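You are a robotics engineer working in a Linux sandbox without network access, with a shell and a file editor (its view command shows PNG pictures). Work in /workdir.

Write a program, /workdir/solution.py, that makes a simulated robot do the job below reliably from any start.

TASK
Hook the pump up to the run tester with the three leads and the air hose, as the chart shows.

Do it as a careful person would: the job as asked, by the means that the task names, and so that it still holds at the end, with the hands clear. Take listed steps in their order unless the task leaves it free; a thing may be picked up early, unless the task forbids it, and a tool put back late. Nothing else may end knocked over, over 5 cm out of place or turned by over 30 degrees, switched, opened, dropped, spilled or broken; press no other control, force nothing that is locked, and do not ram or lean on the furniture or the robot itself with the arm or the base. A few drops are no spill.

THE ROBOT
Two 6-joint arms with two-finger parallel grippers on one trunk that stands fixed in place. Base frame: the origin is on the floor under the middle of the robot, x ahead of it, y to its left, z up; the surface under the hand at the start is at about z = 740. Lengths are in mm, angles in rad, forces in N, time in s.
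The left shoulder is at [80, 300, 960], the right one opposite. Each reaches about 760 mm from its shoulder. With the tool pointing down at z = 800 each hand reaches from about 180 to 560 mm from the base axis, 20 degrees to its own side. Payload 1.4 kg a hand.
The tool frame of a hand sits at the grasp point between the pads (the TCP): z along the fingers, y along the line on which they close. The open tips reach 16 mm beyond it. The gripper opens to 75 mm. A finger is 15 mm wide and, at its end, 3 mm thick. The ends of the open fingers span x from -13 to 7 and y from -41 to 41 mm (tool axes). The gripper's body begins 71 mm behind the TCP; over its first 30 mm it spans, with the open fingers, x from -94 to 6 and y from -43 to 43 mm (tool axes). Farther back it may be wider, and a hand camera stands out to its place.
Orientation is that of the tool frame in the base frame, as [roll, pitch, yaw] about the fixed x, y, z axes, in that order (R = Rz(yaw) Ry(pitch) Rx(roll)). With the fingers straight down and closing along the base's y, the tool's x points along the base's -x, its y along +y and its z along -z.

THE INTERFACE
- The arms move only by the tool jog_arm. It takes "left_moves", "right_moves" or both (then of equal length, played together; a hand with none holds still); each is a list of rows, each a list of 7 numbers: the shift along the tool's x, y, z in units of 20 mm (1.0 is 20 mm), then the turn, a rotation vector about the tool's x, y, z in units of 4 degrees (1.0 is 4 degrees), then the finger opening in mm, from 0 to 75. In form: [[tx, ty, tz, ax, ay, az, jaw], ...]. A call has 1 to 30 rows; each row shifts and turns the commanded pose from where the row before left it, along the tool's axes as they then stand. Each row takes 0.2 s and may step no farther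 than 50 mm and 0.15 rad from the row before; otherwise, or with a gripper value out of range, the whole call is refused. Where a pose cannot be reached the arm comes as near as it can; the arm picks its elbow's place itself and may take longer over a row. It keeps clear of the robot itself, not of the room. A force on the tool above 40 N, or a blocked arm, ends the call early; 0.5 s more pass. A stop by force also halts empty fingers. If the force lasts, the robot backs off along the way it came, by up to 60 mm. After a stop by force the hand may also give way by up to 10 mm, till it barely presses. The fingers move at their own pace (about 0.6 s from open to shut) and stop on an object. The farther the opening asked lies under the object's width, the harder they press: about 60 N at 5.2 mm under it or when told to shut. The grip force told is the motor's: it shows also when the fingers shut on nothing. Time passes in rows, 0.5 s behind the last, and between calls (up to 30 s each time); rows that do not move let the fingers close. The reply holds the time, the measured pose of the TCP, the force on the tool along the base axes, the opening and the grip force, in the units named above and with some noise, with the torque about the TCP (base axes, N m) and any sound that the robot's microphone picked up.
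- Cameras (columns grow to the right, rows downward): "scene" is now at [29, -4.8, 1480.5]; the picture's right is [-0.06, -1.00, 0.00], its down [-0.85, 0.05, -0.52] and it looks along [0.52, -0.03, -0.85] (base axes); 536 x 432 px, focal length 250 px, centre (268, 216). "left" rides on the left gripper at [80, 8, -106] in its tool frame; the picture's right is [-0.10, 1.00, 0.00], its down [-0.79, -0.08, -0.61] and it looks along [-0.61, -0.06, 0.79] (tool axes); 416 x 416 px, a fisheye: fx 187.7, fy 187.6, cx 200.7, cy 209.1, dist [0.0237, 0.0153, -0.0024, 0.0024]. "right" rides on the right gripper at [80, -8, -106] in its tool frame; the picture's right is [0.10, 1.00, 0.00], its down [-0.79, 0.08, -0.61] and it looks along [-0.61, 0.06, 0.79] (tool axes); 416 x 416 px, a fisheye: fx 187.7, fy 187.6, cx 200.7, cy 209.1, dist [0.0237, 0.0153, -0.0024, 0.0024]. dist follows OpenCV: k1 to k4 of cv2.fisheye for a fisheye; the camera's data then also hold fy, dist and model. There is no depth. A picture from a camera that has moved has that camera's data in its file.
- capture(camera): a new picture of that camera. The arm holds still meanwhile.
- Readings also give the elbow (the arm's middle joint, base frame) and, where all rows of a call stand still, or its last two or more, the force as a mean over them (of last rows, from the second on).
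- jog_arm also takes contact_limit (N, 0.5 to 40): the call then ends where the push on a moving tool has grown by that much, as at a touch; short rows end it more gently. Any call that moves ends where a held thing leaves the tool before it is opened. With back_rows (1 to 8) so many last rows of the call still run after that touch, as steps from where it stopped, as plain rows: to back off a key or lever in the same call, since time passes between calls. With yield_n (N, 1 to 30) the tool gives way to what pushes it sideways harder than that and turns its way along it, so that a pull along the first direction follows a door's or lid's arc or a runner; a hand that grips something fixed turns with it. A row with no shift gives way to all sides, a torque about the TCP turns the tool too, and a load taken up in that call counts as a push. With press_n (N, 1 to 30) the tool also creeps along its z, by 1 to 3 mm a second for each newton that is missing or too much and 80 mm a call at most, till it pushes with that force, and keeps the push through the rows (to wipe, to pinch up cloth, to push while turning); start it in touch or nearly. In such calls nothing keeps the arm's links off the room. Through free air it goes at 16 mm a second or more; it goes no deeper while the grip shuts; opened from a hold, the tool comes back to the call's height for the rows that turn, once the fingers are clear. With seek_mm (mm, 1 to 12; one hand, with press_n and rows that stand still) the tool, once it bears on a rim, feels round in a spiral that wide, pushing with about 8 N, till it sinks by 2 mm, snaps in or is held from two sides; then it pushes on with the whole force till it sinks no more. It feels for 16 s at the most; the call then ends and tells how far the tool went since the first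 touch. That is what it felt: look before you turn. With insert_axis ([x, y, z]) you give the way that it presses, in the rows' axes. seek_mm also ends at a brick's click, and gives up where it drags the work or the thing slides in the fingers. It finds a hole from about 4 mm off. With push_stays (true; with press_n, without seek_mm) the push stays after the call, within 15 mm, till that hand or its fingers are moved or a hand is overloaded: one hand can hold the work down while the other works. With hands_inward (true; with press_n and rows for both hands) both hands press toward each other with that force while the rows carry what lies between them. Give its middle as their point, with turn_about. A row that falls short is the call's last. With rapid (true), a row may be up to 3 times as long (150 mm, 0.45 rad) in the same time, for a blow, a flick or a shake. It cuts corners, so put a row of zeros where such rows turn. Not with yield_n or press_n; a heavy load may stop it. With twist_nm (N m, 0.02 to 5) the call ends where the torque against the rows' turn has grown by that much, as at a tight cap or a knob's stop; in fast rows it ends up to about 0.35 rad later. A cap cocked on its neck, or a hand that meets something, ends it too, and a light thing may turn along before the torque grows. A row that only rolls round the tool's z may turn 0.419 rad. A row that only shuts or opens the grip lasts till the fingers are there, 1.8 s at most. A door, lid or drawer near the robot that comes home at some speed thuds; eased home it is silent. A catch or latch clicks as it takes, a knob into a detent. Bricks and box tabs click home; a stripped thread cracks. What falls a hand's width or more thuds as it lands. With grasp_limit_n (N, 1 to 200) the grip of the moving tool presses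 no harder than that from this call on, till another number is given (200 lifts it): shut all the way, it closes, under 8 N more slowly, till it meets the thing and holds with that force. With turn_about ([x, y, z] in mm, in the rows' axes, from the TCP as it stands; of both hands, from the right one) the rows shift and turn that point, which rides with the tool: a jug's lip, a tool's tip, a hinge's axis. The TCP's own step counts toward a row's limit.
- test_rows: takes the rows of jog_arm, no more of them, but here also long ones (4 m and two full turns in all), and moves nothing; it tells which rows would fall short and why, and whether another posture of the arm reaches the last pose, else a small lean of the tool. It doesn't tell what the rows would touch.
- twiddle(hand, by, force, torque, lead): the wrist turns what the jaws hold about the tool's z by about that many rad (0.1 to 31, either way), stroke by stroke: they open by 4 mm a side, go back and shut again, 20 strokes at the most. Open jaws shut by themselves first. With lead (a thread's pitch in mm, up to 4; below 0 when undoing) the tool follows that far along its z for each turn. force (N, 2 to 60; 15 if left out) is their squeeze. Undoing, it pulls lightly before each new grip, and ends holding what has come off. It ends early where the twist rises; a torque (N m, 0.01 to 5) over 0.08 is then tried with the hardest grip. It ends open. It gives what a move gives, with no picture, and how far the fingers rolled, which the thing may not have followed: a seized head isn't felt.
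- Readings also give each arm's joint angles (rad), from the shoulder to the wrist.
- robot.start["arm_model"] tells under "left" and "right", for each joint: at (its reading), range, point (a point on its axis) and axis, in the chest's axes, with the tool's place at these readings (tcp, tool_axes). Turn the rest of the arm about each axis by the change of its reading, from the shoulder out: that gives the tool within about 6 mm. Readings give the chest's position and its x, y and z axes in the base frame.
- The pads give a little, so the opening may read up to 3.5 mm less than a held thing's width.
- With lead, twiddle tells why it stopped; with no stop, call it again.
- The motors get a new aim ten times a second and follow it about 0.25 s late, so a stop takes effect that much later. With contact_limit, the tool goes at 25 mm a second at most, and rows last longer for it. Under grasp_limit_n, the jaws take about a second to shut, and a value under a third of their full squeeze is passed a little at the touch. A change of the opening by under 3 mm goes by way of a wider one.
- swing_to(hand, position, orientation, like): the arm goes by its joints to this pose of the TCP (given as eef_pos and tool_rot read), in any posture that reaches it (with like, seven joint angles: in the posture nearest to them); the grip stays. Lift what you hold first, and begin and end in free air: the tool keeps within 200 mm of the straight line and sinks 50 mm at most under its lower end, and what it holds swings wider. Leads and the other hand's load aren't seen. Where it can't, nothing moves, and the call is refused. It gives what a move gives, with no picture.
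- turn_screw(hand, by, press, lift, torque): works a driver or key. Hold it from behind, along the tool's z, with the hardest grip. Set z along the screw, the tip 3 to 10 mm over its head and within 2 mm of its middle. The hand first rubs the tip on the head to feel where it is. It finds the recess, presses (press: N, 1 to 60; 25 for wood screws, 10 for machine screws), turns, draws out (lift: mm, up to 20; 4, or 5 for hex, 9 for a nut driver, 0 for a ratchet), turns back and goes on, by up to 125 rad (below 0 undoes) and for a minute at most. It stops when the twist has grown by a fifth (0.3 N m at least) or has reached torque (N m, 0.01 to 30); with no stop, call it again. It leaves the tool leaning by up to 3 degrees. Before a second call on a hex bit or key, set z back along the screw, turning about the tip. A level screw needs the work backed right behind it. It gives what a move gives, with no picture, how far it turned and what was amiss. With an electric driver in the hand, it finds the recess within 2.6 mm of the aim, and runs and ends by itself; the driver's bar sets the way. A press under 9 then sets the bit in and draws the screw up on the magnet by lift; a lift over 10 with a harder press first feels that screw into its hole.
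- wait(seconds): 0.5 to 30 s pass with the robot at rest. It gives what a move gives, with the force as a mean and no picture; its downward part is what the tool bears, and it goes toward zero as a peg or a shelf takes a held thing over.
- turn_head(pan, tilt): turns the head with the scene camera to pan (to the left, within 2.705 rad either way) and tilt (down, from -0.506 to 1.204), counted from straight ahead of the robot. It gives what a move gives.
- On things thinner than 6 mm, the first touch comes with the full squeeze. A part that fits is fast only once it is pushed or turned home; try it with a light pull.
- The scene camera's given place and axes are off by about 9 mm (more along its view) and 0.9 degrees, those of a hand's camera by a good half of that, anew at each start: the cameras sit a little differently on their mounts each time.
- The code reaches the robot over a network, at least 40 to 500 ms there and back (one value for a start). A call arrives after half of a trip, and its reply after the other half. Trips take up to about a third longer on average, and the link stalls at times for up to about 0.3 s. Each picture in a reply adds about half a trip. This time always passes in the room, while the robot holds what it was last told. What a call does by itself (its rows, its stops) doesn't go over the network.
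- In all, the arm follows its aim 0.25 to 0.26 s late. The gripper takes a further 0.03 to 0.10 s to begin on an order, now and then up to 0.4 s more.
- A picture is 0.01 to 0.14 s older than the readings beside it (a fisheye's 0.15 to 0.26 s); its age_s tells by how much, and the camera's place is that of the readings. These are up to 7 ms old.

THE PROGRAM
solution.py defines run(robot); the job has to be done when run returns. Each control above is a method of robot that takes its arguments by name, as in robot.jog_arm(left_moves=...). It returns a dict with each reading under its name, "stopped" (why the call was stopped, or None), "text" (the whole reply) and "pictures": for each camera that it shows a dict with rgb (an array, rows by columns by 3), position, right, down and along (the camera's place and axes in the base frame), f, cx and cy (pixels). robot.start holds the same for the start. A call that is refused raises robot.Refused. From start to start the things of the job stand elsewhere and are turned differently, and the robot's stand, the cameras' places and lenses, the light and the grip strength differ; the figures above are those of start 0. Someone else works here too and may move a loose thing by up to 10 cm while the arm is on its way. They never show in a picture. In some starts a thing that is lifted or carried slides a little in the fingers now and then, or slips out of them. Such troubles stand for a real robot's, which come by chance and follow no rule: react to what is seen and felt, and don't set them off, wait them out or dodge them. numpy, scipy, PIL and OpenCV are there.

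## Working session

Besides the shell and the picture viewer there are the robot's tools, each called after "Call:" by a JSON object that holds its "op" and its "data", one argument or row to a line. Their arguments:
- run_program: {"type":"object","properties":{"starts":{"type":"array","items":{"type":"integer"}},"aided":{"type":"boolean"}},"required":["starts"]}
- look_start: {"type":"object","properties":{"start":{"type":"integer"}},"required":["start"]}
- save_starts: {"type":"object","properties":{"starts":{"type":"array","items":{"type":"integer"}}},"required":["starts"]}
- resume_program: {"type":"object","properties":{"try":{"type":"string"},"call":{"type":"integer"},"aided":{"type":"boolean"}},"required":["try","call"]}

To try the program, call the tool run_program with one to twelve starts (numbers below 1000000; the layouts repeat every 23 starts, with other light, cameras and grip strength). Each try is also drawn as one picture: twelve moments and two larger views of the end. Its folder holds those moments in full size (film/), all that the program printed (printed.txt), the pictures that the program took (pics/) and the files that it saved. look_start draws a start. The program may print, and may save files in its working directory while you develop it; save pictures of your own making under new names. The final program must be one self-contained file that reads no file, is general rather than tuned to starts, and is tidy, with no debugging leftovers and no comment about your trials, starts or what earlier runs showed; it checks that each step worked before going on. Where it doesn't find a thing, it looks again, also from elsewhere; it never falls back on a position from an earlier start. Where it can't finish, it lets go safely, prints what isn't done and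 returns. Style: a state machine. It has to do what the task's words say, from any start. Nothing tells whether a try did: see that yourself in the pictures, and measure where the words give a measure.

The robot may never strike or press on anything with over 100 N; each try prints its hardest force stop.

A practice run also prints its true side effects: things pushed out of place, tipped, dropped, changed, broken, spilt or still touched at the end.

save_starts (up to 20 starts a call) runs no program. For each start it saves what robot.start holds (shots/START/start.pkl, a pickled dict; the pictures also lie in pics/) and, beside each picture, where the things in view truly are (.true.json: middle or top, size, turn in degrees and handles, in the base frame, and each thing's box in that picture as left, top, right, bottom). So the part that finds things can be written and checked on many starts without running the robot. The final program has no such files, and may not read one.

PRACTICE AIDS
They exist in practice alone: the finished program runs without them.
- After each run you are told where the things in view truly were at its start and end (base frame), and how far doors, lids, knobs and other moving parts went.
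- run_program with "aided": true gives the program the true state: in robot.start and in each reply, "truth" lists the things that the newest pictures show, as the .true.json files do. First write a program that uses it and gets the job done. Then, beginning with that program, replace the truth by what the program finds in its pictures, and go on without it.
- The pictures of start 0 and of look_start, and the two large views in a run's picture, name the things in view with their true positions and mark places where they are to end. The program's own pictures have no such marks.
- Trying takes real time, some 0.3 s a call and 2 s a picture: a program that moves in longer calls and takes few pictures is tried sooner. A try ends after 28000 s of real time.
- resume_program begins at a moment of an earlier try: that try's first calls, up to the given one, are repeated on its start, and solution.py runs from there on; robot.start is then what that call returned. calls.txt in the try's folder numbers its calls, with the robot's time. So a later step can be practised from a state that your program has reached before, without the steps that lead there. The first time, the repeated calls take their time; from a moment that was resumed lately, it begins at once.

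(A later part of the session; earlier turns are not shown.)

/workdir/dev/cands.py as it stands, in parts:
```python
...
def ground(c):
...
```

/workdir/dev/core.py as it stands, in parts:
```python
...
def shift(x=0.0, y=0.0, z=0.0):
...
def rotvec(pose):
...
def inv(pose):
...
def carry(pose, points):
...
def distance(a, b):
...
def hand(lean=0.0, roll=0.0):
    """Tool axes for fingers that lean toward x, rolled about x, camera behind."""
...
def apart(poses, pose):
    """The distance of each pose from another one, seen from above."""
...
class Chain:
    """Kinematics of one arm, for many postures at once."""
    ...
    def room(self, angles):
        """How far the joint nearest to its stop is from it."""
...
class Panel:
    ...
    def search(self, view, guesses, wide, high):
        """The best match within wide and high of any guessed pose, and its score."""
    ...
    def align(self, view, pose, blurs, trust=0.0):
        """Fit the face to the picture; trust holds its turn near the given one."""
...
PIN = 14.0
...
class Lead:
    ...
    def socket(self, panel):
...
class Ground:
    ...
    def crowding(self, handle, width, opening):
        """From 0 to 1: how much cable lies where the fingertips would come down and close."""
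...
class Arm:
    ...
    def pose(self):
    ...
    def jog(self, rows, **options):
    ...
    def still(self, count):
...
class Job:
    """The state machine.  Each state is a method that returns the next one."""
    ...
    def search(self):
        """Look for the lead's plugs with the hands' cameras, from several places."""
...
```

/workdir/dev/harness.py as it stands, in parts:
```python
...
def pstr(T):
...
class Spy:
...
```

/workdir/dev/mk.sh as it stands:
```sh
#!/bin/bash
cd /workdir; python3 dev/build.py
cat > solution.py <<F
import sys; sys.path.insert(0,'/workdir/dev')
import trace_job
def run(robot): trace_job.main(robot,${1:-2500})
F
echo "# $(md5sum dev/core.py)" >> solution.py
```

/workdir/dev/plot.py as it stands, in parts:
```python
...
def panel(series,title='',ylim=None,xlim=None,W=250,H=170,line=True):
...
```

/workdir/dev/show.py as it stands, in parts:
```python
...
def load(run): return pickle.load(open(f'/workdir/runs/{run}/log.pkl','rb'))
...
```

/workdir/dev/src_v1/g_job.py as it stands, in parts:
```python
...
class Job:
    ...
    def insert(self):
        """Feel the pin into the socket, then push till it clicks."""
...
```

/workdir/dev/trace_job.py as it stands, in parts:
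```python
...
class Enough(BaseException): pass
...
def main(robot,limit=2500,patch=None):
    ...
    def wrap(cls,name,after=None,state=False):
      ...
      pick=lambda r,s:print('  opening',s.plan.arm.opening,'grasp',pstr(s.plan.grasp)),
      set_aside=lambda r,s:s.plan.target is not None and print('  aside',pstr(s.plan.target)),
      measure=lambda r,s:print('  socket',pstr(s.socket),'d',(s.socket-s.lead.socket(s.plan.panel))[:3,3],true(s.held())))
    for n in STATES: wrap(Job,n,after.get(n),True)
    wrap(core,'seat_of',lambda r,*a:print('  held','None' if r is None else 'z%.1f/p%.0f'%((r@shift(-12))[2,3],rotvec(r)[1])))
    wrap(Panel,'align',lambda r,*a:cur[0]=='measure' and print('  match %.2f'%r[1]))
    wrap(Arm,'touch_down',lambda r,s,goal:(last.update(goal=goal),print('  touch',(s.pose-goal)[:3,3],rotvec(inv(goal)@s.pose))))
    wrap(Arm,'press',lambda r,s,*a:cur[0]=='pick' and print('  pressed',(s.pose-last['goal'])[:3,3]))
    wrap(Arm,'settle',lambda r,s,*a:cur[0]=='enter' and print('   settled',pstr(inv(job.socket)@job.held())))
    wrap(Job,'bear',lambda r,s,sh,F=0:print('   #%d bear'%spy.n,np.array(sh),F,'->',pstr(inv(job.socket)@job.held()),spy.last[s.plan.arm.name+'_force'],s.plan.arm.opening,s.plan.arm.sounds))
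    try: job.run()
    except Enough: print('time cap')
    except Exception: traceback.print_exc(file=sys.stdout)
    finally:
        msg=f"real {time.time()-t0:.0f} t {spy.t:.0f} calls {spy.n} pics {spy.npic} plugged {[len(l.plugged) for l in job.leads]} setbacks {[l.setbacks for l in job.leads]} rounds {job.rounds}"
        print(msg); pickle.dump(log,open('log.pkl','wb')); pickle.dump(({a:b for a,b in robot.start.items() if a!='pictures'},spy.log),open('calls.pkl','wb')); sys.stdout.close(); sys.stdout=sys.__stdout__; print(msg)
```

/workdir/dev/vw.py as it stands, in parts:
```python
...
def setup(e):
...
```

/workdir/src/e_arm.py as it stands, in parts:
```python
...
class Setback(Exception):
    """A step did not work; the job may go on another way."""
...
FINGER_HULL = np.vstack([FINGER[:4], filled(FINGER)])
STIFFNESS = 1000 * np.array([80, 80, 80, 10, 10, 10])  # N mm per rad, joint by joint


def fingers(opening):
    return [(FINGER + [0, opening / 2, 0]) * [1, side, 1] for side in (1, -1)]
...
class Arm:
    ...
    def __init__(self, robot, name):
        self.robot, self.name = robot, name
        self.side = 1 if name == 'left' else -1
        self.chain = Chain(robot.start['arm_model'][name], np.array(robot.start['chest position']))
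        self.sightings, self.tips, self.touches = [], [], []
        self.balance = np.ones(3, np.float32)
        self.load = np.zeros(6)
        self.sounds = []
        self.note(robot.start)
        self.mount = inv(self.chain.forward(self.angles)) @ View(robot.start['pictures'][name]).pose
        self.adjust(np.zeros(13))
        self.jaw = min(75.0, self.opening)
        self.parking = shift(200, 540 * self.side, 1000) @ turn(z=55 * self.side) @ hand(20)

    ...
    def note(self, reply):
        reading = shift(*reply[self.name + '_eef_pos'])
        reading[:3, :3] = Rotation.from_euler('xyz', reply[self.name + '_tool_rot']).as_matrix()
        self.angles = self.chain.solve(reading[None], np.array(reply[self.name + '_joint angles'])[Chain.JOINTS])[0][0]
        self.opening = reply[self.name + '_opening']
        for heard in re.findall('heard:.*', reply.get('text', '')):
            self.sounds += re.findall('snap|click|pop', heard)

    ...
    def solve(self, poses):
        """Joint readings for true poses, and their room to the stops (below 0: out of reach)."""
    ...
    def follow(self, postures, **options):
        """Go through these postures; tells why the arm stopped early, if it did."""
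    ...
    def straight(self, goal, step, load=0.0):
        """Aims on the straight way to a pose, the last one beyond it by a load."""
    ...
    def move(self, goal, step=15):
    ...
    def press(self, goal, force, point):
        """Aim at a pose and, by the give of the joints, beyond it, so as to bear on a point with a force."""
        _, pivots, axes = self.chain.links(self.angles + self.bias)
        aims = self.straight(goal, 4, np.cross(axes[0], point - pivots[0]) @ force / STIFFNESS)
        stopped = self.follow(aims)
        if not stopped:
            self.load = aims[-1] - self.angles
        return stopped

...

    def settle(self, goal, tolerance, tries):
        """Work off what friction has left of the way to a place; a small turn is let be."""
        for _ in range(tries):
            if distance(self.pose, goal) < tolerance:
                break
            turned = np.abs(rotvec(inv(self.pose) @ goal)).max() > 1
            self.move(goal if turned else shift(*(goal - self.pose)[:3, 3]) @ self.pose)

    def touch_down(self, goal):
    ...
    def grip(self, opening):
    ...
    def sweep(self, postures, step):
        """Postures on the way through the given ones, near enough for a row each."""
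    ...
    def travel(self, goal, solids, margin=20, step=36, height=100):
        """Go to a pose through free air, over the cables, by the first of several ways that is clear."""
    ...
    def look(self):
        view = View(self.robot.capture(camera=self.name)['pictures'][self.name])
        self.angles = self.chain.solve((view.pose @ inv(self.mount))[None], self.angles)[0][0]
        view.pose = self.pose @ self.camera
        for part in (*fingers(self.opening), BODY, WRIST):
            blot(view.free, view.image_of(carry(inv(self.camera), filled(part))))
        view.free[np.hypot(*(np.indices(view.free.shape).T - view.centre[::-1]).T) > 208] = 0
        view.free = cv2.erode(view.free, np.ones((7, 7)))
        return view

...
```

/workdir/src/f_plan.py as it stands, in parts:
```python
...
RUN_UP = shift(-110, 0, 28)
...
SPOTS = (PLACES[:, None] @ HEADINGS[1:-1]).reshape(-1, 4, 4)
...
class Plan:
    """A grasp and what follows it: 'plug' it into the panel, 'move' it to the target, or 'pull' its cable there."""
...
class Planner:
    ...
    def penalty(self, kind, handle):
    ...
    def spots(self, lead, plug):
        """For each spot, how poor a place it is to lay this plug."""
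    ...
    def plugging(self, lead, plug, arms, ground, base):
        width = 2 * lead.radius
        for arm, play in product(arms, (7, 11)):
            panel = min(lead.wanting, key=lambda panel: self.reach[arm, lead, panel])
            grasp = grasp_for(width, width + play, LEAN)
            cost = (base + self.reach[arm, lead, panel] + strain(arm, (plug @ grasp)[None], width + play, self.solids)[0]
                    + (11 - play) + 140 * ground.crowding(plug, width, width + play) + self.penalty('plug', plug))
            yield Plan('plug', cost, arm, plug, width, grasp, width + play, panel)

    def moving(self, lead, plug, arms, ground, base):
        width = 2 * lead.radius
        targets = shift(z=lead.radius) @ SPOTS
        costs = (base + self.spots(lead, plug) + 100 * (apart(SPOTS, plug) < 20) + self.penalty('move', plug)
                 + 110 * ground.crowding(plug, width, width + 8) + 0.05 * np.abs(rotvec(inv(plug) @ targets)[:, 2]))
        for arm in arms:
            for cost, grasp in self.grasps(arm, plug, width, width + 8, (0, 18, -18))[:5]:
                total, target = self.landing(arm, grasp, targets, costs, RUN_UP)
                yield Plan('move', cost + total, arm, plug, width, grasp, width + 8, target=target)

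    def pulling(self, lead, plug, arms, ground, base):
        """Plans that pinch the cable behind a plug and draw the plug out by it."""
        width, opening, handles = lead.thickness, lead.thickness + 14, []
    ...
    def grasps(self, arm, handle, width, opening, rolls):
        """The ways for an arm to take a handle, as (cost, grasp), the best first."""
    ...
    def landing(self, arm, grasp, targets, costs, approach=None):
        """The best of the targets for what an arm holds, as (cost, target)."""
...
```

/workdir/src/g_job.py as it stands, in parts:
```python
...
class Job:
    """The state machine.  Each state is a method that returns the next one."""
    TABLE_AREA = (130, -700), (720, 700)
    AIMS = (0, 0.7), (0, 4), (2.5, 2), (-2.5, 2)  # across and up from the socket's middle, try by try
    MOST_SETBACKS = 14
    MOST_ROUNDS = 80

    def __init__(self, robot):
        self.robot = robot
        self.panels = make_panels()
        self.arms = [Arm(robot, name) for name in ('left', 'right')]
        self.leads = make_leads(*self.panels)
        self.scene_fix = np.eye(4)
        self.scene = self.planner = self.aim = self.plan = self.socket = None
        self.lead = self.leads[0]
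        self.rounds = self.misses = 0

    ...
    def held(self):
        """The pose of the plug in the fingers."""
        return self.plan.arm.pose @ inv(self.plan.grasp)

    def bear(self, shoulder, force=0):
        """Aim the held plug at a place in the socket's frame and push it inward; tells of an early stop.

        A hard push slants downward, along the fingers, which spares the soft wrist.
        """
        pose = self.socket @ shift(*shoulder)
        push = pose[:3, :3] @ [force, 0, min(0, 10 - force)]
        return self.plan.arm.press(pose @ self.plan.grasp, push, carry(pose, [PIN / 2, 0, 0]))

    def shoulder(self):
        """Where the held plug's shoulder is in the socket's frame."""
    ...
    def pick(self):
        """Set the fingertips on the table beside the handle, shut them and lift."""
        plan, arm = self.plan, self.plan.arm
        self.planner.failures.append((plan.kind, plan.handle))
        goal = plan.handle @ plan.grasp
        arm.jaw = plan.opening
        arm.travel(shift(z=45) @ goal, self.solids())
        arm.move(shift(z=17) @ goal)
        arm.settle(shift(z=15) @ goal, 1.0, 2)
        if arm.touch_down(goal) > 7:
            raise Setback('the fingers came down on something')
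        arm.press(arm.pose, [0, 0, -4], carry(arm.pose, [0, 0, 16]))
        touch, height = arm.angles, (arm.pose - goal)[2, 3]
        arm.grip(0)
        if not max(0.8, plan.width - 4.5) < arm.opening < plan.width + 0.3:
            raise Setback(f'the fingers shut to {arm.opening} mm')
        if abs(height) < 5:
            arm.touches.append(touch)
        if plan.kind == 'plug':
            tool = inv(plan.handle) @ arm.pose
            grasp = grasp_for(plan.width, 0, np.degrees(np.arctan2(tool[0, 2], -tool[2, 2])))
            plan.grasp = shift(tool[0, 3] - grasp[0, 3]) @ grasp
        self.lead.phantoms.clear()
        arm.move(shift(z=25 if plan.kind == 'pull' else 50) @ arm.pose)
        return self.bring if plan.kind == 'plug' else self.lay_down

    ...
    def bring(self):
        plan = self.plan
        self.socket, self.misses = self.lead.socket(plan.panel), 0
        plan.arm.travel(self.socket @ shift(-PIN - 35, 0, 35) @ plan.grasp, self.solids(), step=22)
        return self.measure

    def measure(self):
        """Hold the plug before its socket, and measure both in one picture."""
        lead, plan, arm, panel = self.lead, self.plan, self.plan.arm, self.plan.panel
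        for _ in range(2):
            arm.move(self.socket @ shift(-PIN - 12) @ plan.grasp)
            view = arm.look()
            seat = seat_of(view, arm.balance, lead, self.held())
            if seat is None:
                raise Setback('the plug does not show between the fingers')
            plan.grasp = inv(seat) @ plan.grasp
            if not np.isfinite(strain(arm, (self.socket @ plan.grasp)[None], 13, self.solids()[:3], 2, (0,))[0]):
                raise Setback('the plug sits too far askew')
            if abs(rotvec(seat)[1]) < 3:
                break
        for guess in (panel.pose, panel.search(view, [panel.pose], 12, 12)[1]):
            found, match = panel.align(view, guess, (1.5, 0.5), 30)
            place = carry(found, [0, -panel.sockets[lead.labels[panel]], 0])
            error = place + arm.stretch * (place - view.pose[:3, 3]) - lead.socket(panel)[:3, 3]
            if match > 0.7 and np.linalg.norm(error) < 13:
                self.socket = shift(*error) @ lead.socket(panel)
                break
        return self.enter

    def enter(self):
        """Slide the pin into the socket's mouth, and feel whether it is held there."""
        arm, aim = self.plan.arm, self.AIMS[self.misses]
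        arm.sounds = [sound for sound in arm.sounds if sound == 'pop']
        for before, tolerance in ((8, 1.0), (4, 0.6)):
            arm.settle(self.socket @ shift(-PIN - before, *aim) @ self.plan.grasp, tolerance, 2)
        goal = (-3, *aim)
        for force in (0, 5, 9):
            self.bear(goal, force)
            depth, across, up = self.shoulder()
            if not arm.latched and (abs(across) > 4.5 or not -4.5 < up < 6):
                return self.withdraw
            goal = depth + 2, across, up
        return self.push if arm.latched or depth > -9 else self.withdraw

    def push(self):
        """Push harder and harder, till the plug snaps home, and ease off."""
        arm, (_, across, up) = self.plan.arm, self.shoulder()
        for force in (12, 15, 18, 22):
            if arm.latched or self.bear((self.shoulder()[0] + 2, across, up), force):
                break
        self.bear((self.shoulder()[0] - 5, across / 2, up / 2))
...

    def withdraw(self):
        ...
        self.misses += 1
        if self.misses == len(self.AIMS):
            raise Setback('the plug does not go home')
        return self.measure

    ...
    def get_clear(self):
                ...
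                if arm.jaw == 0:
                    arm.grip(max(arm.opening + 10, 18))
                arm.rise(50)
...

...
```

```bash
cd /workdir; cat > dev/perc.py <<'E'
import sys,re,glob,numpy as np
nums=lambda s:[float(x) for x in re.findall(r'-?\d+\.?\d*',s)]
for a in sys.argv[1:]:
  for run in sorted(glob.glob(f'/workdir/runs/{a}*')):
    L=open(run+'/out.txt').read().split('\n'); out=[]
    for i,l in enumerate(L):
        if l.startswith('== pick'): 
            for k in range(i-1,i-3,-1):
                if L[k].startswith('  plan') and 'pull' not in L[k] and 'true d' in L[k+1]:
                    p=nums(L[k].split('[')[1]); d=nums(L[k+1]); h=np.radians(p[3]); al=d[0]*np.cos(h)+d[1]*np.sin(h); ac=-d[0]*np.sin(h)+d[1]*np.cos(h)
                    out.append(f"{l.split()[2]}{L[k].split()[2][0].upper()}({al:.0f},{ac:.0f},{(d[4]-90-p[3]+90)%180-90:.0f}°{'' if abs(d[2])<2 else ' z%.0f'%d[2]})")
    print(run[-7:],' '.join(out))
E
python3 dev/perc.py 019; cat dev/vw.py | head -40
```

```text
_start1 #57L(-3,-10,2°) #73L(-6,-8,0°) #99L(-2,-11,1°) #116L(-8,-3,1°) #158L(-6,-8,1°) #199L(-9,-3,1°) #225R(9,4,0°) #253R(8,6,0°) #270L(1,14,1°) #298R(10,-0,1°) #325R(8,-0,-1°) #341L(-5,12,1°)
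start12 #61R(-5,-6,-1°) #79R(4,-8,0°) #103R(12,-0,1° z3) #140L(7,5,1°) #168L(4,11,1°) #206L(14,-3,0°) #233L(5,-14,0°) #259L(-2,11,0°) #279L(9,-13,0°) #312L(-11,-3,-28°) #330R(-5,-3,-1°) #375L(6,-3,0°) #388L(6,-3,-1°) #416R(1,-6,-1°)
_start4 #60L(6,-4,0°) #87L(5,-3,-1°) #103L(2,2,1°) #124R(-4,5,19°) #182R(1,6,0°) #207L(5,-4,1°) #253L(0,-1,2°) #329L(-1,-3,1°) #386R(2,2,0°) #435R(3,3,0°) #472R(4,3,0°) #497R(2,3,0°)
_start5 #98L(-9,-7,-2°) #117L(4,-11,0°) #142R(-7,-5,-3°) #169L(14,1,0°) #193L(12,-8,-1°) #250L(11,-1,1°) #275L(12,5,0°) #301L(11,6,0°) #364L(11,-5,-1°) #421L(10,1,0°) #480L(6,-11,-1°)
_start6 #62L(9,7,0°) #79L(4,-9,-1°) #105L(10,-3,0°) #178L(14,2,10°) #235L(16,-1,0°) #295L(11,4,0°) #322L(12,3,0°) #334R(8,0,-1°) #347L(11,4,0°) #363R(5,-1,0°) #436R(-0,-3,-1°) #486R(2,-2,-1°) #513R(1,-2,-1°)
_start9 #61L(-1,-15,1°) #75L(-2,-17,0°) #95L(-3,16,0°) #115L(-4,-11,1°) #156R(-7,14,0°) #173R(-5,12,0°) #200R(-6,5,-1°) #259L(-5,12,0°) #272L(-6,12,-1°) #292L(-9,7,-8°) #389L(9,-10,2°) #405L(-10,-1,16°) #431L(7,-11,1°) #448L(-5,9,1°)
"vw.py run n1 n2 ... : ortho views with detections"
import sys; sys.path.insert(0,'/workdir/dev')
from show import *
def setup(e):
    v=e['view']; v.rgb=v.rgb.astype('f4'); v.free=v.free.astype('f4')
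    P=make_panels()
    for p,q in zip(P,e['panels']): p.pose=q
    leads=make_leads(*P)
    for l,pl in zip(leads,e['plugged']): l.plugged={P[i] for i in pl}
    sol=[(p.pose,p.solids) for p in P]+[(l.socket(p),[(-38,0,-8,8,-8,8)]) for l in leads for p in l.plugged]
    return v,P,leads,sol,[l for l in leads if l.name==e['lead']][0]
def ortho(e,c,R=150,res=0.75,say=True,lead=None):
    v,P,leads,sol,own=setup(e); lead=leads[lead] if lead is not None else own
    g=Ground(v,np.subtract(c,300),np.add(c,300),leads,sol); D=g.plugs(lead)
    x,y=np.mgrid[c[0]+R:c[0]-R:-res,c[1]+R:c[1]-R:-res]
    im=v.sample(v.rgb,np.stack([x,y,0*x+747],-1),cv2.INTER_CUBIC)*g.balance
    im=(255*(np.clip(im,0,255)/255)**0.8).astype('u1')[...,::-1].copy()
    px=lambda p:(int((c[1]+R-p[1])/res),int((c[0]+R-p[0])/res))
    for s,p in D:
        a,b=carry(p,[[16,0,0],[28,0,0]]); cv2.arrowedLine(im,px(a),px(b),(255,255,255),1,tipLength=0.4); cv2.putText(im,'%.2f'%s,px(b),0,0.4,(255,255,255))
    if say: print(e['n'],e['tag'],e['who'],'eye',v.pose[:3,3].round(),[(round(s,2),pstr(p)) for s,p in D])
    return im
if __name__=='__main__':
    ims=[];labs=[]
    for a in sys.argv[1:]:
        if '_start' in a: L=load(a); continue
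        f=a.split(','); e=min(L,key=lambda e:abs(e['n']-int(f[0])-0.1))
        if len(f)==1:
            im=U(e)
            if e['who']=='scene': im=cv2.resize(im[130:338,160:368],None,fx=2,fy=2,interpolation=cv2.INTER_CUBIC)
            ims.append(cv2.resize(im,(400,400)))
        else:
            R=int(f[3]) if len(f)>3 else 150; ims.append(ortho(e,(float(f[1]),float(f[2])),R,R/200))
        labs.append(f"{e['n']} {e['tag']} {e['who']}")
    mont(ims,3,'/workdir/v/a.png',1,labs)
```

```bash
cd /workdir; python3 dev/vw.py 019_start12 375,467,-26,70 019_start6 322,413,131,70 334,413,131,70 019_start9 259,436,-86,70 448,395,378,70 405,392,376,70 | cut -c1-200
```

```text
375 inspect left eye [467. -32. 929.] [(np.float64(0.97), '[467.2 -26.9 746.5 | 40.0 0.0 0.0]')]
322 inspect left eye [422. 140. 926.] [(np.float64(1.05), '[413.9 131.6 746.5 | -69.0 0.0 0.0]')]
334 inspect right eye [361. 148. 926.] [(np.float64(1.0), '[417.9 129.1 746.5 | -70.0 0.0 0.0]'), (np.float64(0.52), '[368.0 266.3 746.5 | -8.0 0.0 0.0]')]
259 inspect left eye [431. -95. 927.] [(np.float64(1.02), '[436.6 -86.3 748.0 | 44.0 0.0 0.0]'), (np.float64(0.71), '[323.9 -348.7 748.0 | -118.0 0.0 0.0]'), (np.float64(0.54), '[349.5 -230.5 748.0 | 
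448 inspect left eye [388. 376. 931.] [(np.float64(0.94), '[395.5 378.2 746.5 | 38.0 0.0 0.0]')]
405 inspect left eye [380. 390. 929.] [(np.float64(0.84), '[392.6 376.7 746.5 | -19.0 0.0 0.0]'), (np.float64(0.53), '[328.3 515.4 746.5 | 79.0 0.0 0.0]'), (np.float64(0.52), '[337.5 414.4 746.5 | 88.
```

View /workdir/v/a.png

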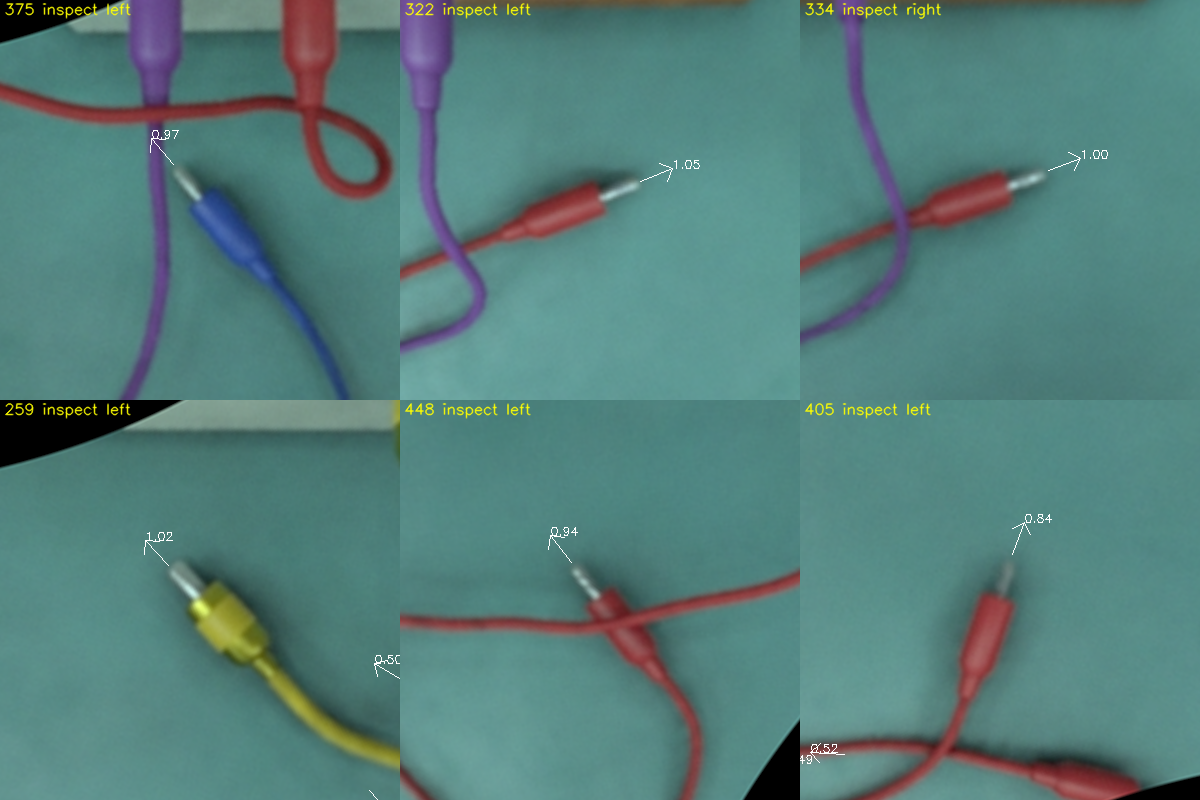

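```bash
cd /workdir; tail -22 runs/019_start6/out.txt | cut -c1-200; ls runs/019_start6/film; cat dev/show.py | head -20
```

```text
== push #504 t=1072 real=2276 air hose
   #505 bear [ 1.4 -2.8 -0.5] 12 -> [1.2 -3.8 -0.9 | -0.4 -0.6 0.2] [-12.3, 0.7, 3.2] 13.3 []
   < 506 jog_arm {} ['heard: snap']
   #506 bear [ 3.2 -2.8 -0.5] 15 -> [6.0 -4.5 -2.2 | -0.7 -0.4 0.4] [-15.1, -3.6, 3.7] 13.3 ['snap']
   #507 bear [ 1.  -1.4 -0.3] 0 -> [0.7 0.0 -1.5 | -0.0 0.0 0.5] [-0.9, -1.3, -0.2] 13.3 ['snap']
== release #507 t=1077 real=2287 air hose
== survey #509 t=1080 real=2292 air hose
  aim blue lead [334.1 -168.7 746.5 | 112.0 0.0 0.0] right
== inspect #511 t=1088 real=2312 blue lead
  plan move right cost 43 plug [338.1 -167.5 746.5 | 113.0 0.0 0.0] open 21.0 lean 0 gx -12.0 -> [478.0 -350.0 746.5 | 30.0 0.0 0.0]
   true d [ 1.2  1.5 -0.5] z 746.0 yaw 22.0 tilt 90
== pick #513 t=1104 real=2332 blue lead
   < 518 jog_arm {'contact_limit': 7} ["stopped in row 7 (right hand): the force on the tool changed by as much as was asked; the commanded pose now lies on the row's line, as far along as the tool go
  touch [ 1.  -0.5 -1.1] [-0.4  0.1 -0.2]
  pressed [ 0.5 -0.1 -1.4]
  opening 10.9 grasp [-12.0 0.0 9.5 | 180.0 0.0 180.0]
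== lay_down #521 t=1121 real=2354 blue lead
   < 524 jog_arm {'contact_limit': 7} ["stopped in row 7 (right hand): the force on the tool changed by as much as was asked; the commanded pose now lies on the row's line, as far along as the tool go
  touch [-2.9 -0.2  0.4] [-0.4  0.7  0.5]
== get_clear #524 t=1131 real=2385 blue lead
time cap
real 2392 t 1135 calls 526 pics 76 plugged [2, 0, 1, 2] setbacks [2, 0, 4, 0] rounds 13
00_0s.png
01_55s.png
02_96s.png
03_162s.png
04_218s.png
05_347s.png
06_478s.png
07_655s.png
08_751s.png
09_851s.png
10_988s.png
11_1135s.png
import sys; sys.path.insert(0,'/workdir/dev')
from harness import *
from core import *
from mont import mont
def load(run): return pickle.load(open(f'/workdir/runs/{run}/log.pkl','rb'))
def img(v,crop=None):
    im=np.clip(v.rgb,0,255).astype('u1')[...,::-1]
    if v.fisheye is None: return im
    if crop: im=im[crop[0]:crop[1],crop[2]:crop[3]]
    return im[::-1,::-1]
def U(e,crop=None): return img(e['view'],crop)
def outcome(run):
    "per present: number of slides and whether snapped"
    R=[]
    for blk in open(f'/workdir/runs/{run}/out.txt').read().split('== ')[1:]:
        if blk.startswith('present'): rise=blk.split('rise ')[1].split()[0] if 'rise ' in blk else '?'; R.append([rise,'?'])
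        if blk.startswith('insert'): R[-1][1]=('ok' if 'snap' in blk else 'NO')+str(blk.count('\n   #'))
    return R
```

```bash
cd /workdir; cat > dev/t41.py <<'E'
"panel alignment at the measure pose: which start/blur finds the best match"
from vw import *
import multiprocessing as mp
cv2.setNumThreads(0)
def one(a):
    run,e=a; v,P,leads,sol,lead=setup(e); panel=P[e['plan']['panel']]; out=[]
    arm=e['arms'][e['who']=='right']
    for guess,bl in ((panel.pose,(1.5,0.5)),(panel.search(v,[panel.pose],12,12)[1],(1.5,0.5)),(panel.pose,(3,1.5,0.5))):
        f,m=panel.align(v,guess,bl,30); pl=carry(f,[0,-panel.sockets[lead.labels[panel]],0]); out.append((m,pl+arm['fit'][12]/100*(pl-v.pose[:3,3])-lead.socket(panel)[:3,3]))
    return run,e['n'],lead.labels[panel],out
if __name__=='__main__':
  for run in sys.argv[1:]:
    J=[(run,e) for e in load(run) if e['tag']=='measure']
    with mp.Pool(2) as p: R=p.map(one,J)
    for run,n,lab,out in R:
        if np.ptp([o[1][1:] for o in out],axis=0).max()>0.6: print(run,n,lab,' | '.join(f'{m:.3f} {d}' for m,d in out))
    print(run,len(R))
E
python3 dev/t41.py 019_start6 019_start4 019_start5 019_start12 019_start9 019_start1
```

```text
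019_start6 116 START 0.953 [-3.6  1.3  4.9] | 0.952 [-4.5  1.9  4.8] | 0.953 [-4.6  1.9  4.8]
019_start6 131 START 0.928 [11.3 -8.4  6.1] | 0.964 [-5.9 -0.7  5.9] | 0.964 [-5.9 -0.7  5.9]
019_start6 146 START 0.924 [14.4 -9.5  6.3] | 0.967 [-5.8 -0.7  6.1] | 0.966 [-5.8 -0.7  6.1]
019_start6 161 START 0.946 [ 4.1 -4.7  6.1] | 0.965 [-5.7 -0.6  5.9] | 0.965 [-5.7 -0.6  5.9]
019_start6 200 START 0.955 [-3.6 -1.1  5.8] | 0.955 [-5.9  0.   5.7] | 0.954 [-5.9  0.   5.7]
019_start6 210 START 0.934 [ 4.7 -4.7  7. ] | 0.953 [-6.  -0.2  6. ] | 0.953 [-6.1 -0.2  6. ]
019_start6 258 START 0.910 [ 8.5 -6.7  7.4] | 0.948 [-5.5 -0.4  5.7] | 0.948 [-5.5 -0.4  5.7]
019_start6 268 START 0.928 [ 3.2 -3.8  7.1] | 0.948 [-5.7  0.1  5.9] | 0.948 [-5.7  0.1  5.9]
019_start6 276 START 0.909 [ 5.2 -2.8  8. ] | 0.933 [-4.1  1.5  6.7] | 0.933 [-4.1  1.5  6.7]
019_start6 25
019_start4 456 OUT 0.942 [-3.3 -4.5  2. ] | 0.972 [-2.8  2.4  2. ] | 0.972 [-2.8  2.4  2. ]
019_start4 25
019_start5 27
019_start12 9
019_start9 7
019_start1 8
```

View /workdir/runs/019_start6/film/11_1135s.png

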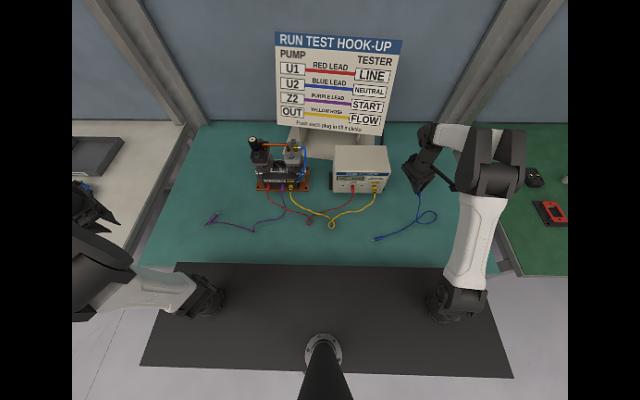

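```bash
cd /workdir; cp -r src dev/src_v2; python3 - <<'E'
def sub(f,*pairs):
    s=open(f).read()
    for a,b in pairs:
        assert s.count(a)==1,(f,a,s.count(a)); s=s.replace(a,b)
    open(f,'w').write(s)
sub('src/e_arm.py',
("# N mm per rad, joint by joint\n","""# N mm per rad, joint by joint
SLACK = np.array([16, 20, 10, 22, 16, 12]) / 1000  # rad; a joint that turns back stands still for less than this
BACKLASH = 0.0023  # rad either way between motor and link, in the one joint that gravity does not load
"""),
("""        self.sounds = []
        self.note(robot.start)""","""        self.sounds = []
        self.swivel = robot.start[name + '_joint angles'][0]
        self.note(robot.start)"""),
("""        self.angles = self.chain.solve(reading[None], np.array(reply[self.name + '_joint angles'])[Chain.JOINTS])[0][0]
""","""        motors = np.array(reply[self.name + '_joint angles'])[Chain.JOINTS]
        self.swivel = np.clip(self.swivel, motors[0] - BACKLASH, motors[0] + BACKLASH)
        self.lag = np.r_[motors[0] - self.swivel, np.zeros(5)]
        self.angles = self.chain.solve(reading[None], motors)[0][0] - self.lag
"""),
("self.angles)[0][0]\n        view.pose","self.angles)[0][0] - self.lag\n        view.pose"),
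('''    def settle(self, goal, tolerance, tries):
        """Work off what friction has left of the way to a place; a small turn is let be."""
        for _ in range(tries):
            if distance(self.pose, goal) < tolerance:
                break
            turned = np.abs(rotvec(inv(self.pose) @ goal)).max() > 1
            self.move(goal if turned else shift(*(goal - self.pose)[:3, 3]) @ self.pose)
''','''    def approach(self, goal, way):
        """Come to a pose along a way, each joint with its slack taken up, so that the hand can go straight on."""
        (before, there), room = self.solve([shift(*-way) @ goal, goal])
        if room.min() < -0.02:
            raise Setback('the arm does not reach')
        before += np.where(there > before - 0.001, -SLACK, SLACK)
        self.swivel = before[0]
        stopped = self.follow([*self.sweep([self.angles, before], 15), before, *self.sweep([before, there], 4), there])
        if stopped:
            raise Setback(stopped)

    def settle(self, goal, way, tolerances, tries):
        """Approach a pose again and again, till the hand is within the tolerances along x, y and z."""
        for _ in range(tries):
            self.approach(goal, way)
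            if (np.abs(self.pose - goal)[:3, 3] < tolerances).all():
                break
'''),
("aims = self.straight(goal, 4, np.cross","aims = self.straight(goal, 3, np.cross"),
)
sub('src/f_plan.py',
("""        for arm, play in product(arms, (7, 11)):""","""        for arm, play in product(arms, (7, 11, 15)):"""),
("+ (11 - play) +","+ 0.7 * (15 - play) +"),
("""        targets = shift(z=lead.radius) @ SPOTS
        costs = (base + self.spots(lead, plug) + 100 * (apart(SPOTS, plug) < 20) + self.penalty('move', plug)
                 + 110 * ground.crowding(plug, width, width + 8) + 0.05 * np.abs(rotvec(inv(plug) @ targets)[:, 2]))
        for arm in arms:
            for cost, grasp in self.grasps(arm, plug, width, width + 8, (0, 18, -18))[:5]:
                total, target = self.landing(arm, grasp, targets, costs, RUN_UP)
                yield Plan('move', cost + total, arm, plug, width, grasp, width + 8, target=target)
""","""        targets = shift(z=lead.radius) @ SPOTS
        costs = (base + self.spots(lead, plug) + 100 * (apart(SPOTS, plug) < 20) + self.penalty('move', plug)
                 + 0.05 * np.abs(rotvec(inv(plug) @ targets)[:, 2]))
        for arm in arms:
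            ways = [(cost + 0.7 * (14 - play) + 110 * ground.crowding(plug, width, width + play), grasp, width + play)
                    for play in (8, 14) for cost, grasp in self.grasps(arm, plug, width, width + play, (0, 18, -18))]
            for cost, grasp, opening in sorted(ways, key=lambda way: way[0])[:8]:
                total, target = self.landing(arm, grasp, targets, costs, RUN_UP)
                yield Plan('move', cost + total, arm, plug, width, grasp, opening, target=target)
"""),
)
sub('src/g_job.py',
("AIMS = (0, 0.7), (0, 4), (2.5, 2), (-2.5, 2)","AIMS = (0, 0.7), (0, 3.5), (2, 2), (-2, 2)"),
("self.plan = self.socket = None","self.plan = self.socket = self.hold = None"),
("return self.plan.arm.pose @ inv(self.plan.grasp)","return self.plan.arm.pose @ inv(self.hold)"),
("self.plan.arm.press(pose @ self.plan.grasp,","self.plan.arm.press(pose @ self.hold,"),
("""        arm.move(shift(z=17) @ goal)
        arm.settle(shift(z=15) @ goal, 1.0, 2)
""","""        arm.settle(shift(z=17) @ goal, np.array([0, 0, -15]), (1.3, 1.3, 4), 3)
"""),
("if abs(height) < 5:","if -10 < height < 5:"),
("""        self.socket, self.misses = self.lead.socket(plan.panel), 0
        plan.arm.travel(self.socket @ shift(-PIN - 35, 0, 35) @ plan.grasp,""","""        self.socket, self.hold, self.misses = self.lead.socket(plan.panel), plan.grasp, 0
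        plan.arm.travel(self.socket @ shift(-PIN - 35, 0, 35) @ self.hold,"""),
("""            arm.move(self.socket @ shift(-PIN - 12) @ plan.grasp)
""","""            arm.approach(self.socket @ shift(-PIN - 12) @ self.hold, 12 * self.socket[:3, 0])
"""),
("plan.grasp = inv(seat) @ plan.grasp","self.hold = inv(seat) @ self.hold"),
("(self.socket @ plan.grasp)[None]","(self.socket @ self.hold)[None]"),
("""        for guess in (panel.pose, panel.search(view, [panel.pose], 12, 12)[1]):
            found, match = panel.align(view, guess, (1.5, 0.5), 30)
            place = carry(found, [0, -panel.sockets[lead.labels[panel]], 0])
            error = place + arm.stretch * (place - view.pose[:3, 3]) - lead.socket(panel)[:3, 3]
            if match > 0.7 and np.linalg.norm(error) < 13:
                self.socket = shift(*error) @ lead.socket(panel)
                break
""","""        found, match = panel.align(view, panel.pose, (3, 1.5, 0.5), 30)
        place = carry(found, [0, -panel.sockets[lead.labels[panel]], 0])
        error = place + arm.stretch * (place - view.pose[:3, 3]) - lead.socket(panel)[:3, 3]
        if match > 0.7 and np.linalg.norm(error) < 15:
            self.socket = shift(*error) @ lead.socket(panel)
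"""),
("""        for before, tolerance in ((8, 1.0), (4, 0.6)):
            arm.settle(self.socket @ shift(-PIN - before, *aim) @ self.plan.grasp, tolerance, 2)
""","""        arm.settle(self.socket @ shift(-PIN - 9, *aim) @ self.hold, 12 * self.socket[:3, 0], (2.5, 0.5, 1), 5)
"""),
("(abs(across) > 4.5 or not -4.5 < up < 6)","(abs(across) > 5 or not -7 < up < 7)"),
("""            if arm.latched or self.bear((self.shoulder()[0] + 2, across, up), force):
""","""            slid = self.shoulder()[2] < up - 4
            if arm.latched or slid or self.bear((self.shoulder()[0] + 2, across, up), force):
"""),
("""        if self.misses == len(self.AIMS):
""","""        if self.misses == len(self.AIMS):
            self.planner.reach[self.plan.arm, self.lead, self.plan.panel] += 25
"""),
("arm.grip(max(arm.opening + 10, 18))","arm.grip(max(arm.opening + 16, 22))"),
)
s=open('dev/trace_job.py').read()
s=s.replace("wrap(Arm,'settle',lambda r,s,*a:cur[0]=='enter' and print('   settled',pstr(inv(job.socket)@job.held())))",
"wrap(Arm,'approach',lambda r,s,g,w:print('   settled',pstr(inv(job.socket)@job.held())) if cur[0]=='enter' else print('   came',(s.pose-g)[:3,3]))")
open('dev/trace_job.py','w').write(s)
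E
dev/mk.sh 400
```

```text
(no output)
```

Call:
{"op": "run_program", "data": {
  "starts": [4],
  "aided": true
}}

```text
start 4: the program ran to its end; ended at 407 s after 162 calls; force stops 0; side effects: none; picture: runs/021_start4/film.png
truly, at the start (base frame, mm): red test lead middle [351.0, 255.0, 743.0]; red plug middle [331.0, 128.0, 746.0], turned -22.0 degrees; red plug middle [372.0, 111.0, 746.0], turned -22.0 degrees; blue test lead middle [302.0, -324.0, 743.0]; blue plug middle [250.0, -190.0, 746.0], turned 14.0 degrees; blue plug middle [294.0, -181.0, 746.0], turned 11.0 degrees; purple test lead middle [403.0, 365.0, 743.0]; purple plug middle [371.0, 225.0, 746.0], turned -4.0 degrees; purple plug middle [415.0, 222.0, 746.0], turned -4.0 degrees; yellow air hose middle [306.0, -252.0, 746.0]; hose plug middle [289.0, -109.0, 747.0], turned -5.0 degrees; hose plug middle [335.0, -114.0, 747.0], turned -2.0 degrees; finished twin pump middle [537.0, 122.0, 859.0], turned -90.0 degrees; hook-up chart middle [784.0, -67.0, 948.0], turned -93.0 degrees
truly, at the end (base frame, mm): red test lead middle [417.0, -20.0, 768.0]; red plug middle [469.0, 172.0, 802.0], turned 91.0 degrees; red plug middle [469.0, -154.0, 802.0], turned 92.0 degrees; blue test lead middle [302.0, -324.0, 743.0]; blue plug middle [250.0, -190.0, 746.0], turned 14.0 degrees; blue plug middle [294.0, -181.0, 746.0], turned 11.0 degrees; purple test lead middle [403.0, 365.0, 743.0]; purple plug middle [371.0, 225.0, 746.0], turned -4.0 degrees; purple plug middle [415.0, 222.0, 746.0], turned -4.0 degrees; yellow air hose middle [306.0, -252.0, 746.0]; hose plug middle [289.0, -109.0, 747.0], turned -5.0 degrees; hose plug middle [335.0, -114.0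, 747.0], turned -2.0 degrees; finished twin pump middle [538.0, 122.0, 859.0], turned -90.0 degrees; hook-up chart middle [784.0, -67.0, 948.0], turned -93.0 degrees
real 709 t 407 calls 162 pics 37 plugged [2, 0, 0, 0] setbacks [0, 0, 0, 0] rounds 4
```

```bash
cd /workdir; grep -v '^   <' runs/021_start4/out.txt | grep -E 'came|settled|bear|touch|socket|plan' | cut -c1-150
```

```text
  plan move left cost 41 plug [332.7 120.8 746.5 | -112.0 0.0 0.0] open 27.0 lean 25 gx -18.8 -> [422.0 -35.0 746.5 | -30.0 0.0 0.0]
   came [ 3.1  1.7 -0.3]
   came [-0.1 -1.4 -0.6]
   came [-0.2  0.2  1.8]
  touch [-0.1 -0.5 -6. ] [-0.1  0.1 -0.1]
  touch [-0.6 -0.8 -6. ] [-0.1  0.1  0.1]
  plan plug left cost -6 plug [422.1 -36.7 746.5 | -36.0 0.0 0.0] open 28.0 lean 49 gx -24.1 -> U1
   came [ 3.9  3.1 -2.4]
   came [ 0.  -0.8 -0.3]
  touch [ 0.4 -2.3 -5.2] [-0.2 -0.6 -0.3]
   came [-0.3  0.7 -3.2]
  socket [482.4 173.1 795.9 | -0.2 0.0 0.0] d [-1.9  0.2  0.1] true d [-6.2 -0.8  6.9] z 799.0 yaw 90.0 tilt 90
   settled [-22.6 1.2 0.1 | -0.0 -0.3 -0.3]
   settled [-22.0 -0.7 1.5 | -0.1 -0.1 0.2]
   settled [-24.3 -0.5 -0.3 | 0.1 0.3 0.1]
   settled [-23.8 1.8 0.6 | -0.3 -0.4 0.0]
   settled [-22.8 0.5 1.1 | 0.3 0.3 -0.3]
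   #94 bear [-3.   0.   0.7] 0 -> [-8.8 -1.8 -4.5 | -0.5 1.3 0.6] [-2.2, 0.2, 0.7] 10.7 []
   #95 bear [-6.8 -1.8 -4.5] 5 -> [-7.6 -1.7 -4.4 | -0.3 0.8 0.5] [-9.4, -0.6, 3.1] 10.7 []
   #96 bear [-5.6 -1.7 -4.4] 9 -> [-6.4 -1.7 -3.8 | -0.2 0.5 0.4] [-11.4, 0.3, 2.2] 10.7 []
   #97 bear [-4.4 -1.7 -3.8] 12 -> [-5.7 -0.8 -4.0 | -0.1 0.5 0.4] [-16.2, 0.5, 2.5] 10.7 []
   #98 bear [-3.7 -1.7 -3.8] 15 -> [-5.6 -0.6 -6.7 | -0.0 0.7 0.8] [-16.9, -0.1, 4.2] 10.7 []
   #99 bear [-3.6 -1.7 -3.8] 18 -> [-5.9 -1.1 -9.0 | -0.3 1.0 0.5] [-17.0, -0.6, 4.6] 10.7 []
   #100 bear [-10.9  -0.8  -1.9] 0 -> [-10.7 1.1 -6.0 | 0.0 0.6 0.4] [1.0, 0.4, -0.1] 10.7 []
   came [-1.3 -3.   0.8]
  socket [483.1 173.4 795.7 | -0.2 0.0 0.0] d [-1.2  0.5 -0.1] true d [-6.4 -1.2  6.4] z 804.0 yaw 91.0 tilt 91
   settled [-22.7 0.9 2.7 | 0.1 0.3 0.3]
   settled [-22.2 0.1 4.0 | -0.3 -0.1 -0.2]
   #106 bear [-3.   0.   3.5] 0 -> [-9.0 0.9 0.0 | -0.0 1.1 0.2] [-2.2, 0.1, -1.0] 10.7 []
   #107 bear [-7.   0.9  0. ] 5 -> [-5.1 0.4 -0.9 | 0.1 -0.1 -0.1] [-1.3, 0.5, -1.8] 10.7 []
   #108 bear [-3.1  0.4 -0.9] 9 -> [0.7 0.2 -0.4 | 0.3 -0.9 -0.1] [-6.8, 0.5, -4.4] 10.7 []
   #109 bear [ 2.7  0.2 -0.4] 12 -> [3.0 0.4 -0.5 | 0.3 -0.1 0.1] [-11.7, 0.1, -0.4] 10.7 []
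   #110 bear [ 5.   0.2 -0.4] 15 -> [7.2 0.6 -1.1 | 0.4 -0.6 -0.0] [-12.5, 0.4, 2.4] 10.7 ['snap']
   #111 bear [ 2.2  0.1 -0.2] 0 -> [4.6 -0.0 -2.0 | 0.2 -0.1 -0.1] [2.9, -0.2, -2.5] 10.7 ['snap']
  plan move left cost 76 plug [407.0 106.4 746.5 | -90.0 0.0 0.0] open 27.0 lean 20 gx -17.5 -> [394.0 35.0 746.5 | 30.0 0.0 0.0]
   came [ 7.4 -0.   7.5]
   came [2.  0.8 2.5]
   came [-1.3  0.  -1.9]
  touch [-1.  -0.9 -1.6] [-0.1  0.4 -0.2]
  touch [-1.4  2.3  0.4] [0.4 0.1 0.2]
  plan plug right cost 13 plug [394.5 36.9 746.5 | 36.0 0.0 0.0] open 28.0 lean 49 gx -24.1 -> LINE
   came [2.2 0.4 0.4]
   came [-0.4 -0.2  0.4]
  touch [-0.9  1.4 -1.5] [ 0.  -0.3 -0. ]
   came [-0.9 -0.2 -2.6]
   came [-0.5  0.8 -0.7]
  socket [485.3 -153.0 798.1 | -0.1 0.0 0.0] d [-1.4  1.6 -1.2] true d [-4.7 -0.9  5.2] z 804.0 yaw 95.0 tilt 94
   settled [-24.0 -1.5 0.6 | -0.1 0.1 -0.2]
   settled [-22.8 0.3 0.6 | 0.0 -0.1 0.1]
   #154 bear [-3.   0.   0.7] 0 -> [-9.0 -0.1 -3.0 | 0.5 1.1 -0.4] [-4.5, 0.0, 2.2] 11.1 []
   #155 bear [-7.  -0.1 -3. ] 5 -> [-5.7 -0.1 -2.3 | 0.3 0.5 0.0] [-4.4, -0.7, -0.5] 11.1 []
   #156 bear [-3.7 -0.1 -2.3] 9 -> [-3.2 -0.6 -1.9 | 0.0 0.0 -0.1] [-11.3, -1.7, 1.5] 11.1 []
   #157 bear [-1.2 -0.6 -1.9] 12 -> [-2.0 -0.9 -1.9 | -0.1 0.1 -0.2] [-14.1, -0.4, 3.4] 11.1 []
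   #158 bear [-0.  -0.6 -1.9] 15 -> [-0.7 -0.9 -2.0 | 0.0 0.3 -0.3] [-12.4, 1.0, 2.6] 11.1 []
   #159 bear [ 1.3 -0.6 -1.9] 18 -> [1.8 -1.2 -2.2 | -0.0 0.2 -0.1] [-16.4, 0.5, 6.0] 11.1 ['snap']
   #160 bear [-3.2 -0.3 -1. ] 0 -> [-0.7 0.2 -2.7 | 0.2 0.6 -0.1] [3.2, 0.2, -1.7] 11.1 ['snap']
```

```bash
cd /workdir; cat > dev/exp_rep.py <<'E'
from harness import *
from core import *
def main(robot):
    sys.stdout=open('out.txt','w',buffering=1); spy=Spy(robot); job=Job(spy); arm=job.arms[0]
    raw=lambda:1000*np.array(spy.last['left_joint angles'])[Chain.JOINTS]
    try:
        arm.jaw=11.; P=shift(400,200,860)@hand(49); arm.move(shift(z=20)@P); arm.move(P)
        def rows(d,n): return [[*(P[:3,:3].T@np.array(d,float))/20/n,0,0,0,11.]]*n
        def test(name,f,n=8):
            A=[];B=[]
            for i in range(n): f(); A.append((arm.pose-P)[:3,3]); B.append(raw())
            A=np.array(A);B=np.array(B); print('##',name,'mean',A.mean(0),'sd',A.std(0),'joints sd',B.std(0))
            print('  y',A[:,1],'z',A[:,2]); print('  j0',B[:,0]-B[0,0],'j3',B[:,3]-B[0,3],'j4',B[:,4]-B[0,4])
        test('still',lambda:arm.jog(arm.still(2)))
        test('wait',lambda:arm.note(spy.wait(seconds=2)))
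        test('x 5 rows',lambda:arm.jog(rows([-20,0,0],5)+arm.still(1)+rows([20,0,0],5)+arm.still(1)))
        test('x 1 row',lambda:arm.jog(rows([-20,0,0],1)+arm.still(2)+rows([20,0,0],1)+arm.still(1)))
        test('x 20 rows',lambda:arm.jog(rows([-20,0,0],2)+arm.still(2)+rows([20,0,0],20)+arm.still(1)))
        test('xy 5 rows',lambda:arm.jog(rows([-20,-20,0],5)+arm.still(1)+rows([20,20,0],5)+arm.still(1)))
        test('xy 20 rows',lambda:arm.jog(rows([-20,-20,0],2)+arm.still(2)+rows([20,20,0],20)+arm.still(1)))
        test('xy 1 row',lambda:arm.jog(rows([-20,-20,0],1)+arm.still(2)+rows([20,20,0],1)+arm.still(1)))
        for rep in range(2):
            arm.jog(rows([-30,0,0],3)+arm.still(1)); test('steps of 2',lambda:arm.jog(rows([2,0,0],1)),15)
    except Exception: traceback.print_exc(file=sys.stdout)
    sys.stdout=sys.__stdout__; print('done',spy.t)
E
cat > solution.py <<'E'
import sys; sys.path.insert(0,'/workdir/dev')
import exp_rep
def run(robot): exp_rep.main(robot)
E
```

```text
(no output)
```

Call:
{"op": "run_program", "data": {
  "starts": [4]
}}

```text
start 4: the program ran to its end; ended at 236 s after 98 calls; force stops 0; side effects: none; picture: runs/022_start4/film.png
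truly, at the start (base frame, mm): red test lead middle [351.0, 255.0, 743.0]; red plug middle [331.0, 128.0, 746.0], turned -22.0 degrees; red plug middle [372.0, 111.0, 746.0], turned -22.0 degrees; blue test lead middle [302.0, -324.0, 743.0]; blue plug middle [250.0, -190.0, 746.0], turned 14.0 degrees; blue plug middle [294.0, -181.0, 746.0], turned 11.0 degrees; purple test lead middle [403.0, 365.0, 743.0]; purple plug middle [371.0, 225.0, 746.0], turned -4.0 degrees; purple plug middle [415.0, 222.0, 746.0], turned -4.0 degrees; yellow air hose middle [306.0, -252.0, 746.0]; hose plug middle [289.0, -109.0, 747.0], turned -5.0 degrees; hose plug middle [335.0, -114.0, 747.0], turned -2.0 degrees; finished twin pump middle [537.0, 122.0, 859.0], turned -90.0 degrees; hook-up chart middle [784.0, -67.0, 948.0], turned -93.0 degrees
truly, at the end (base frame, mm): red test lead middle [351.0, 255.0, 743.0]; red plug middle [331.0, 128.0, 746.0], turned -22.0 degrees; red plug middle [372.0, 111.0, 746.0], turned -22.0 degrees; blue test lead middle [302.0, -324.0, 743.0]; blue plug middle [250.0, -190.0, 746.0], turned 14.0 degrees; blue plug middle [294.0, -181.0, 746.0], turned 11.0 degrees; purple test lead middle [403.0, 365.0, 743.0]; purple plug middle [371.0, 225.0, 746.0], turned -4.0 degrees; purple plug middle [415.0, 222.0, 746.0], turned -4.0 degrees; yellow air hose middle [306.0, -252.0, 746.0]; hose plug middle [289.0, -109.0, 747.0], turned -5.0 degrees; hose plug middle [335.0, -114.0, 747.0], turned -2.0 degrees; finished twin pump middle [537.0, 122.0, 859.0], turned -90.0 degrees; hook-up chart middle [784.0, -67.0, 948.0], turned -93.0 degrees
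done 235.4
```

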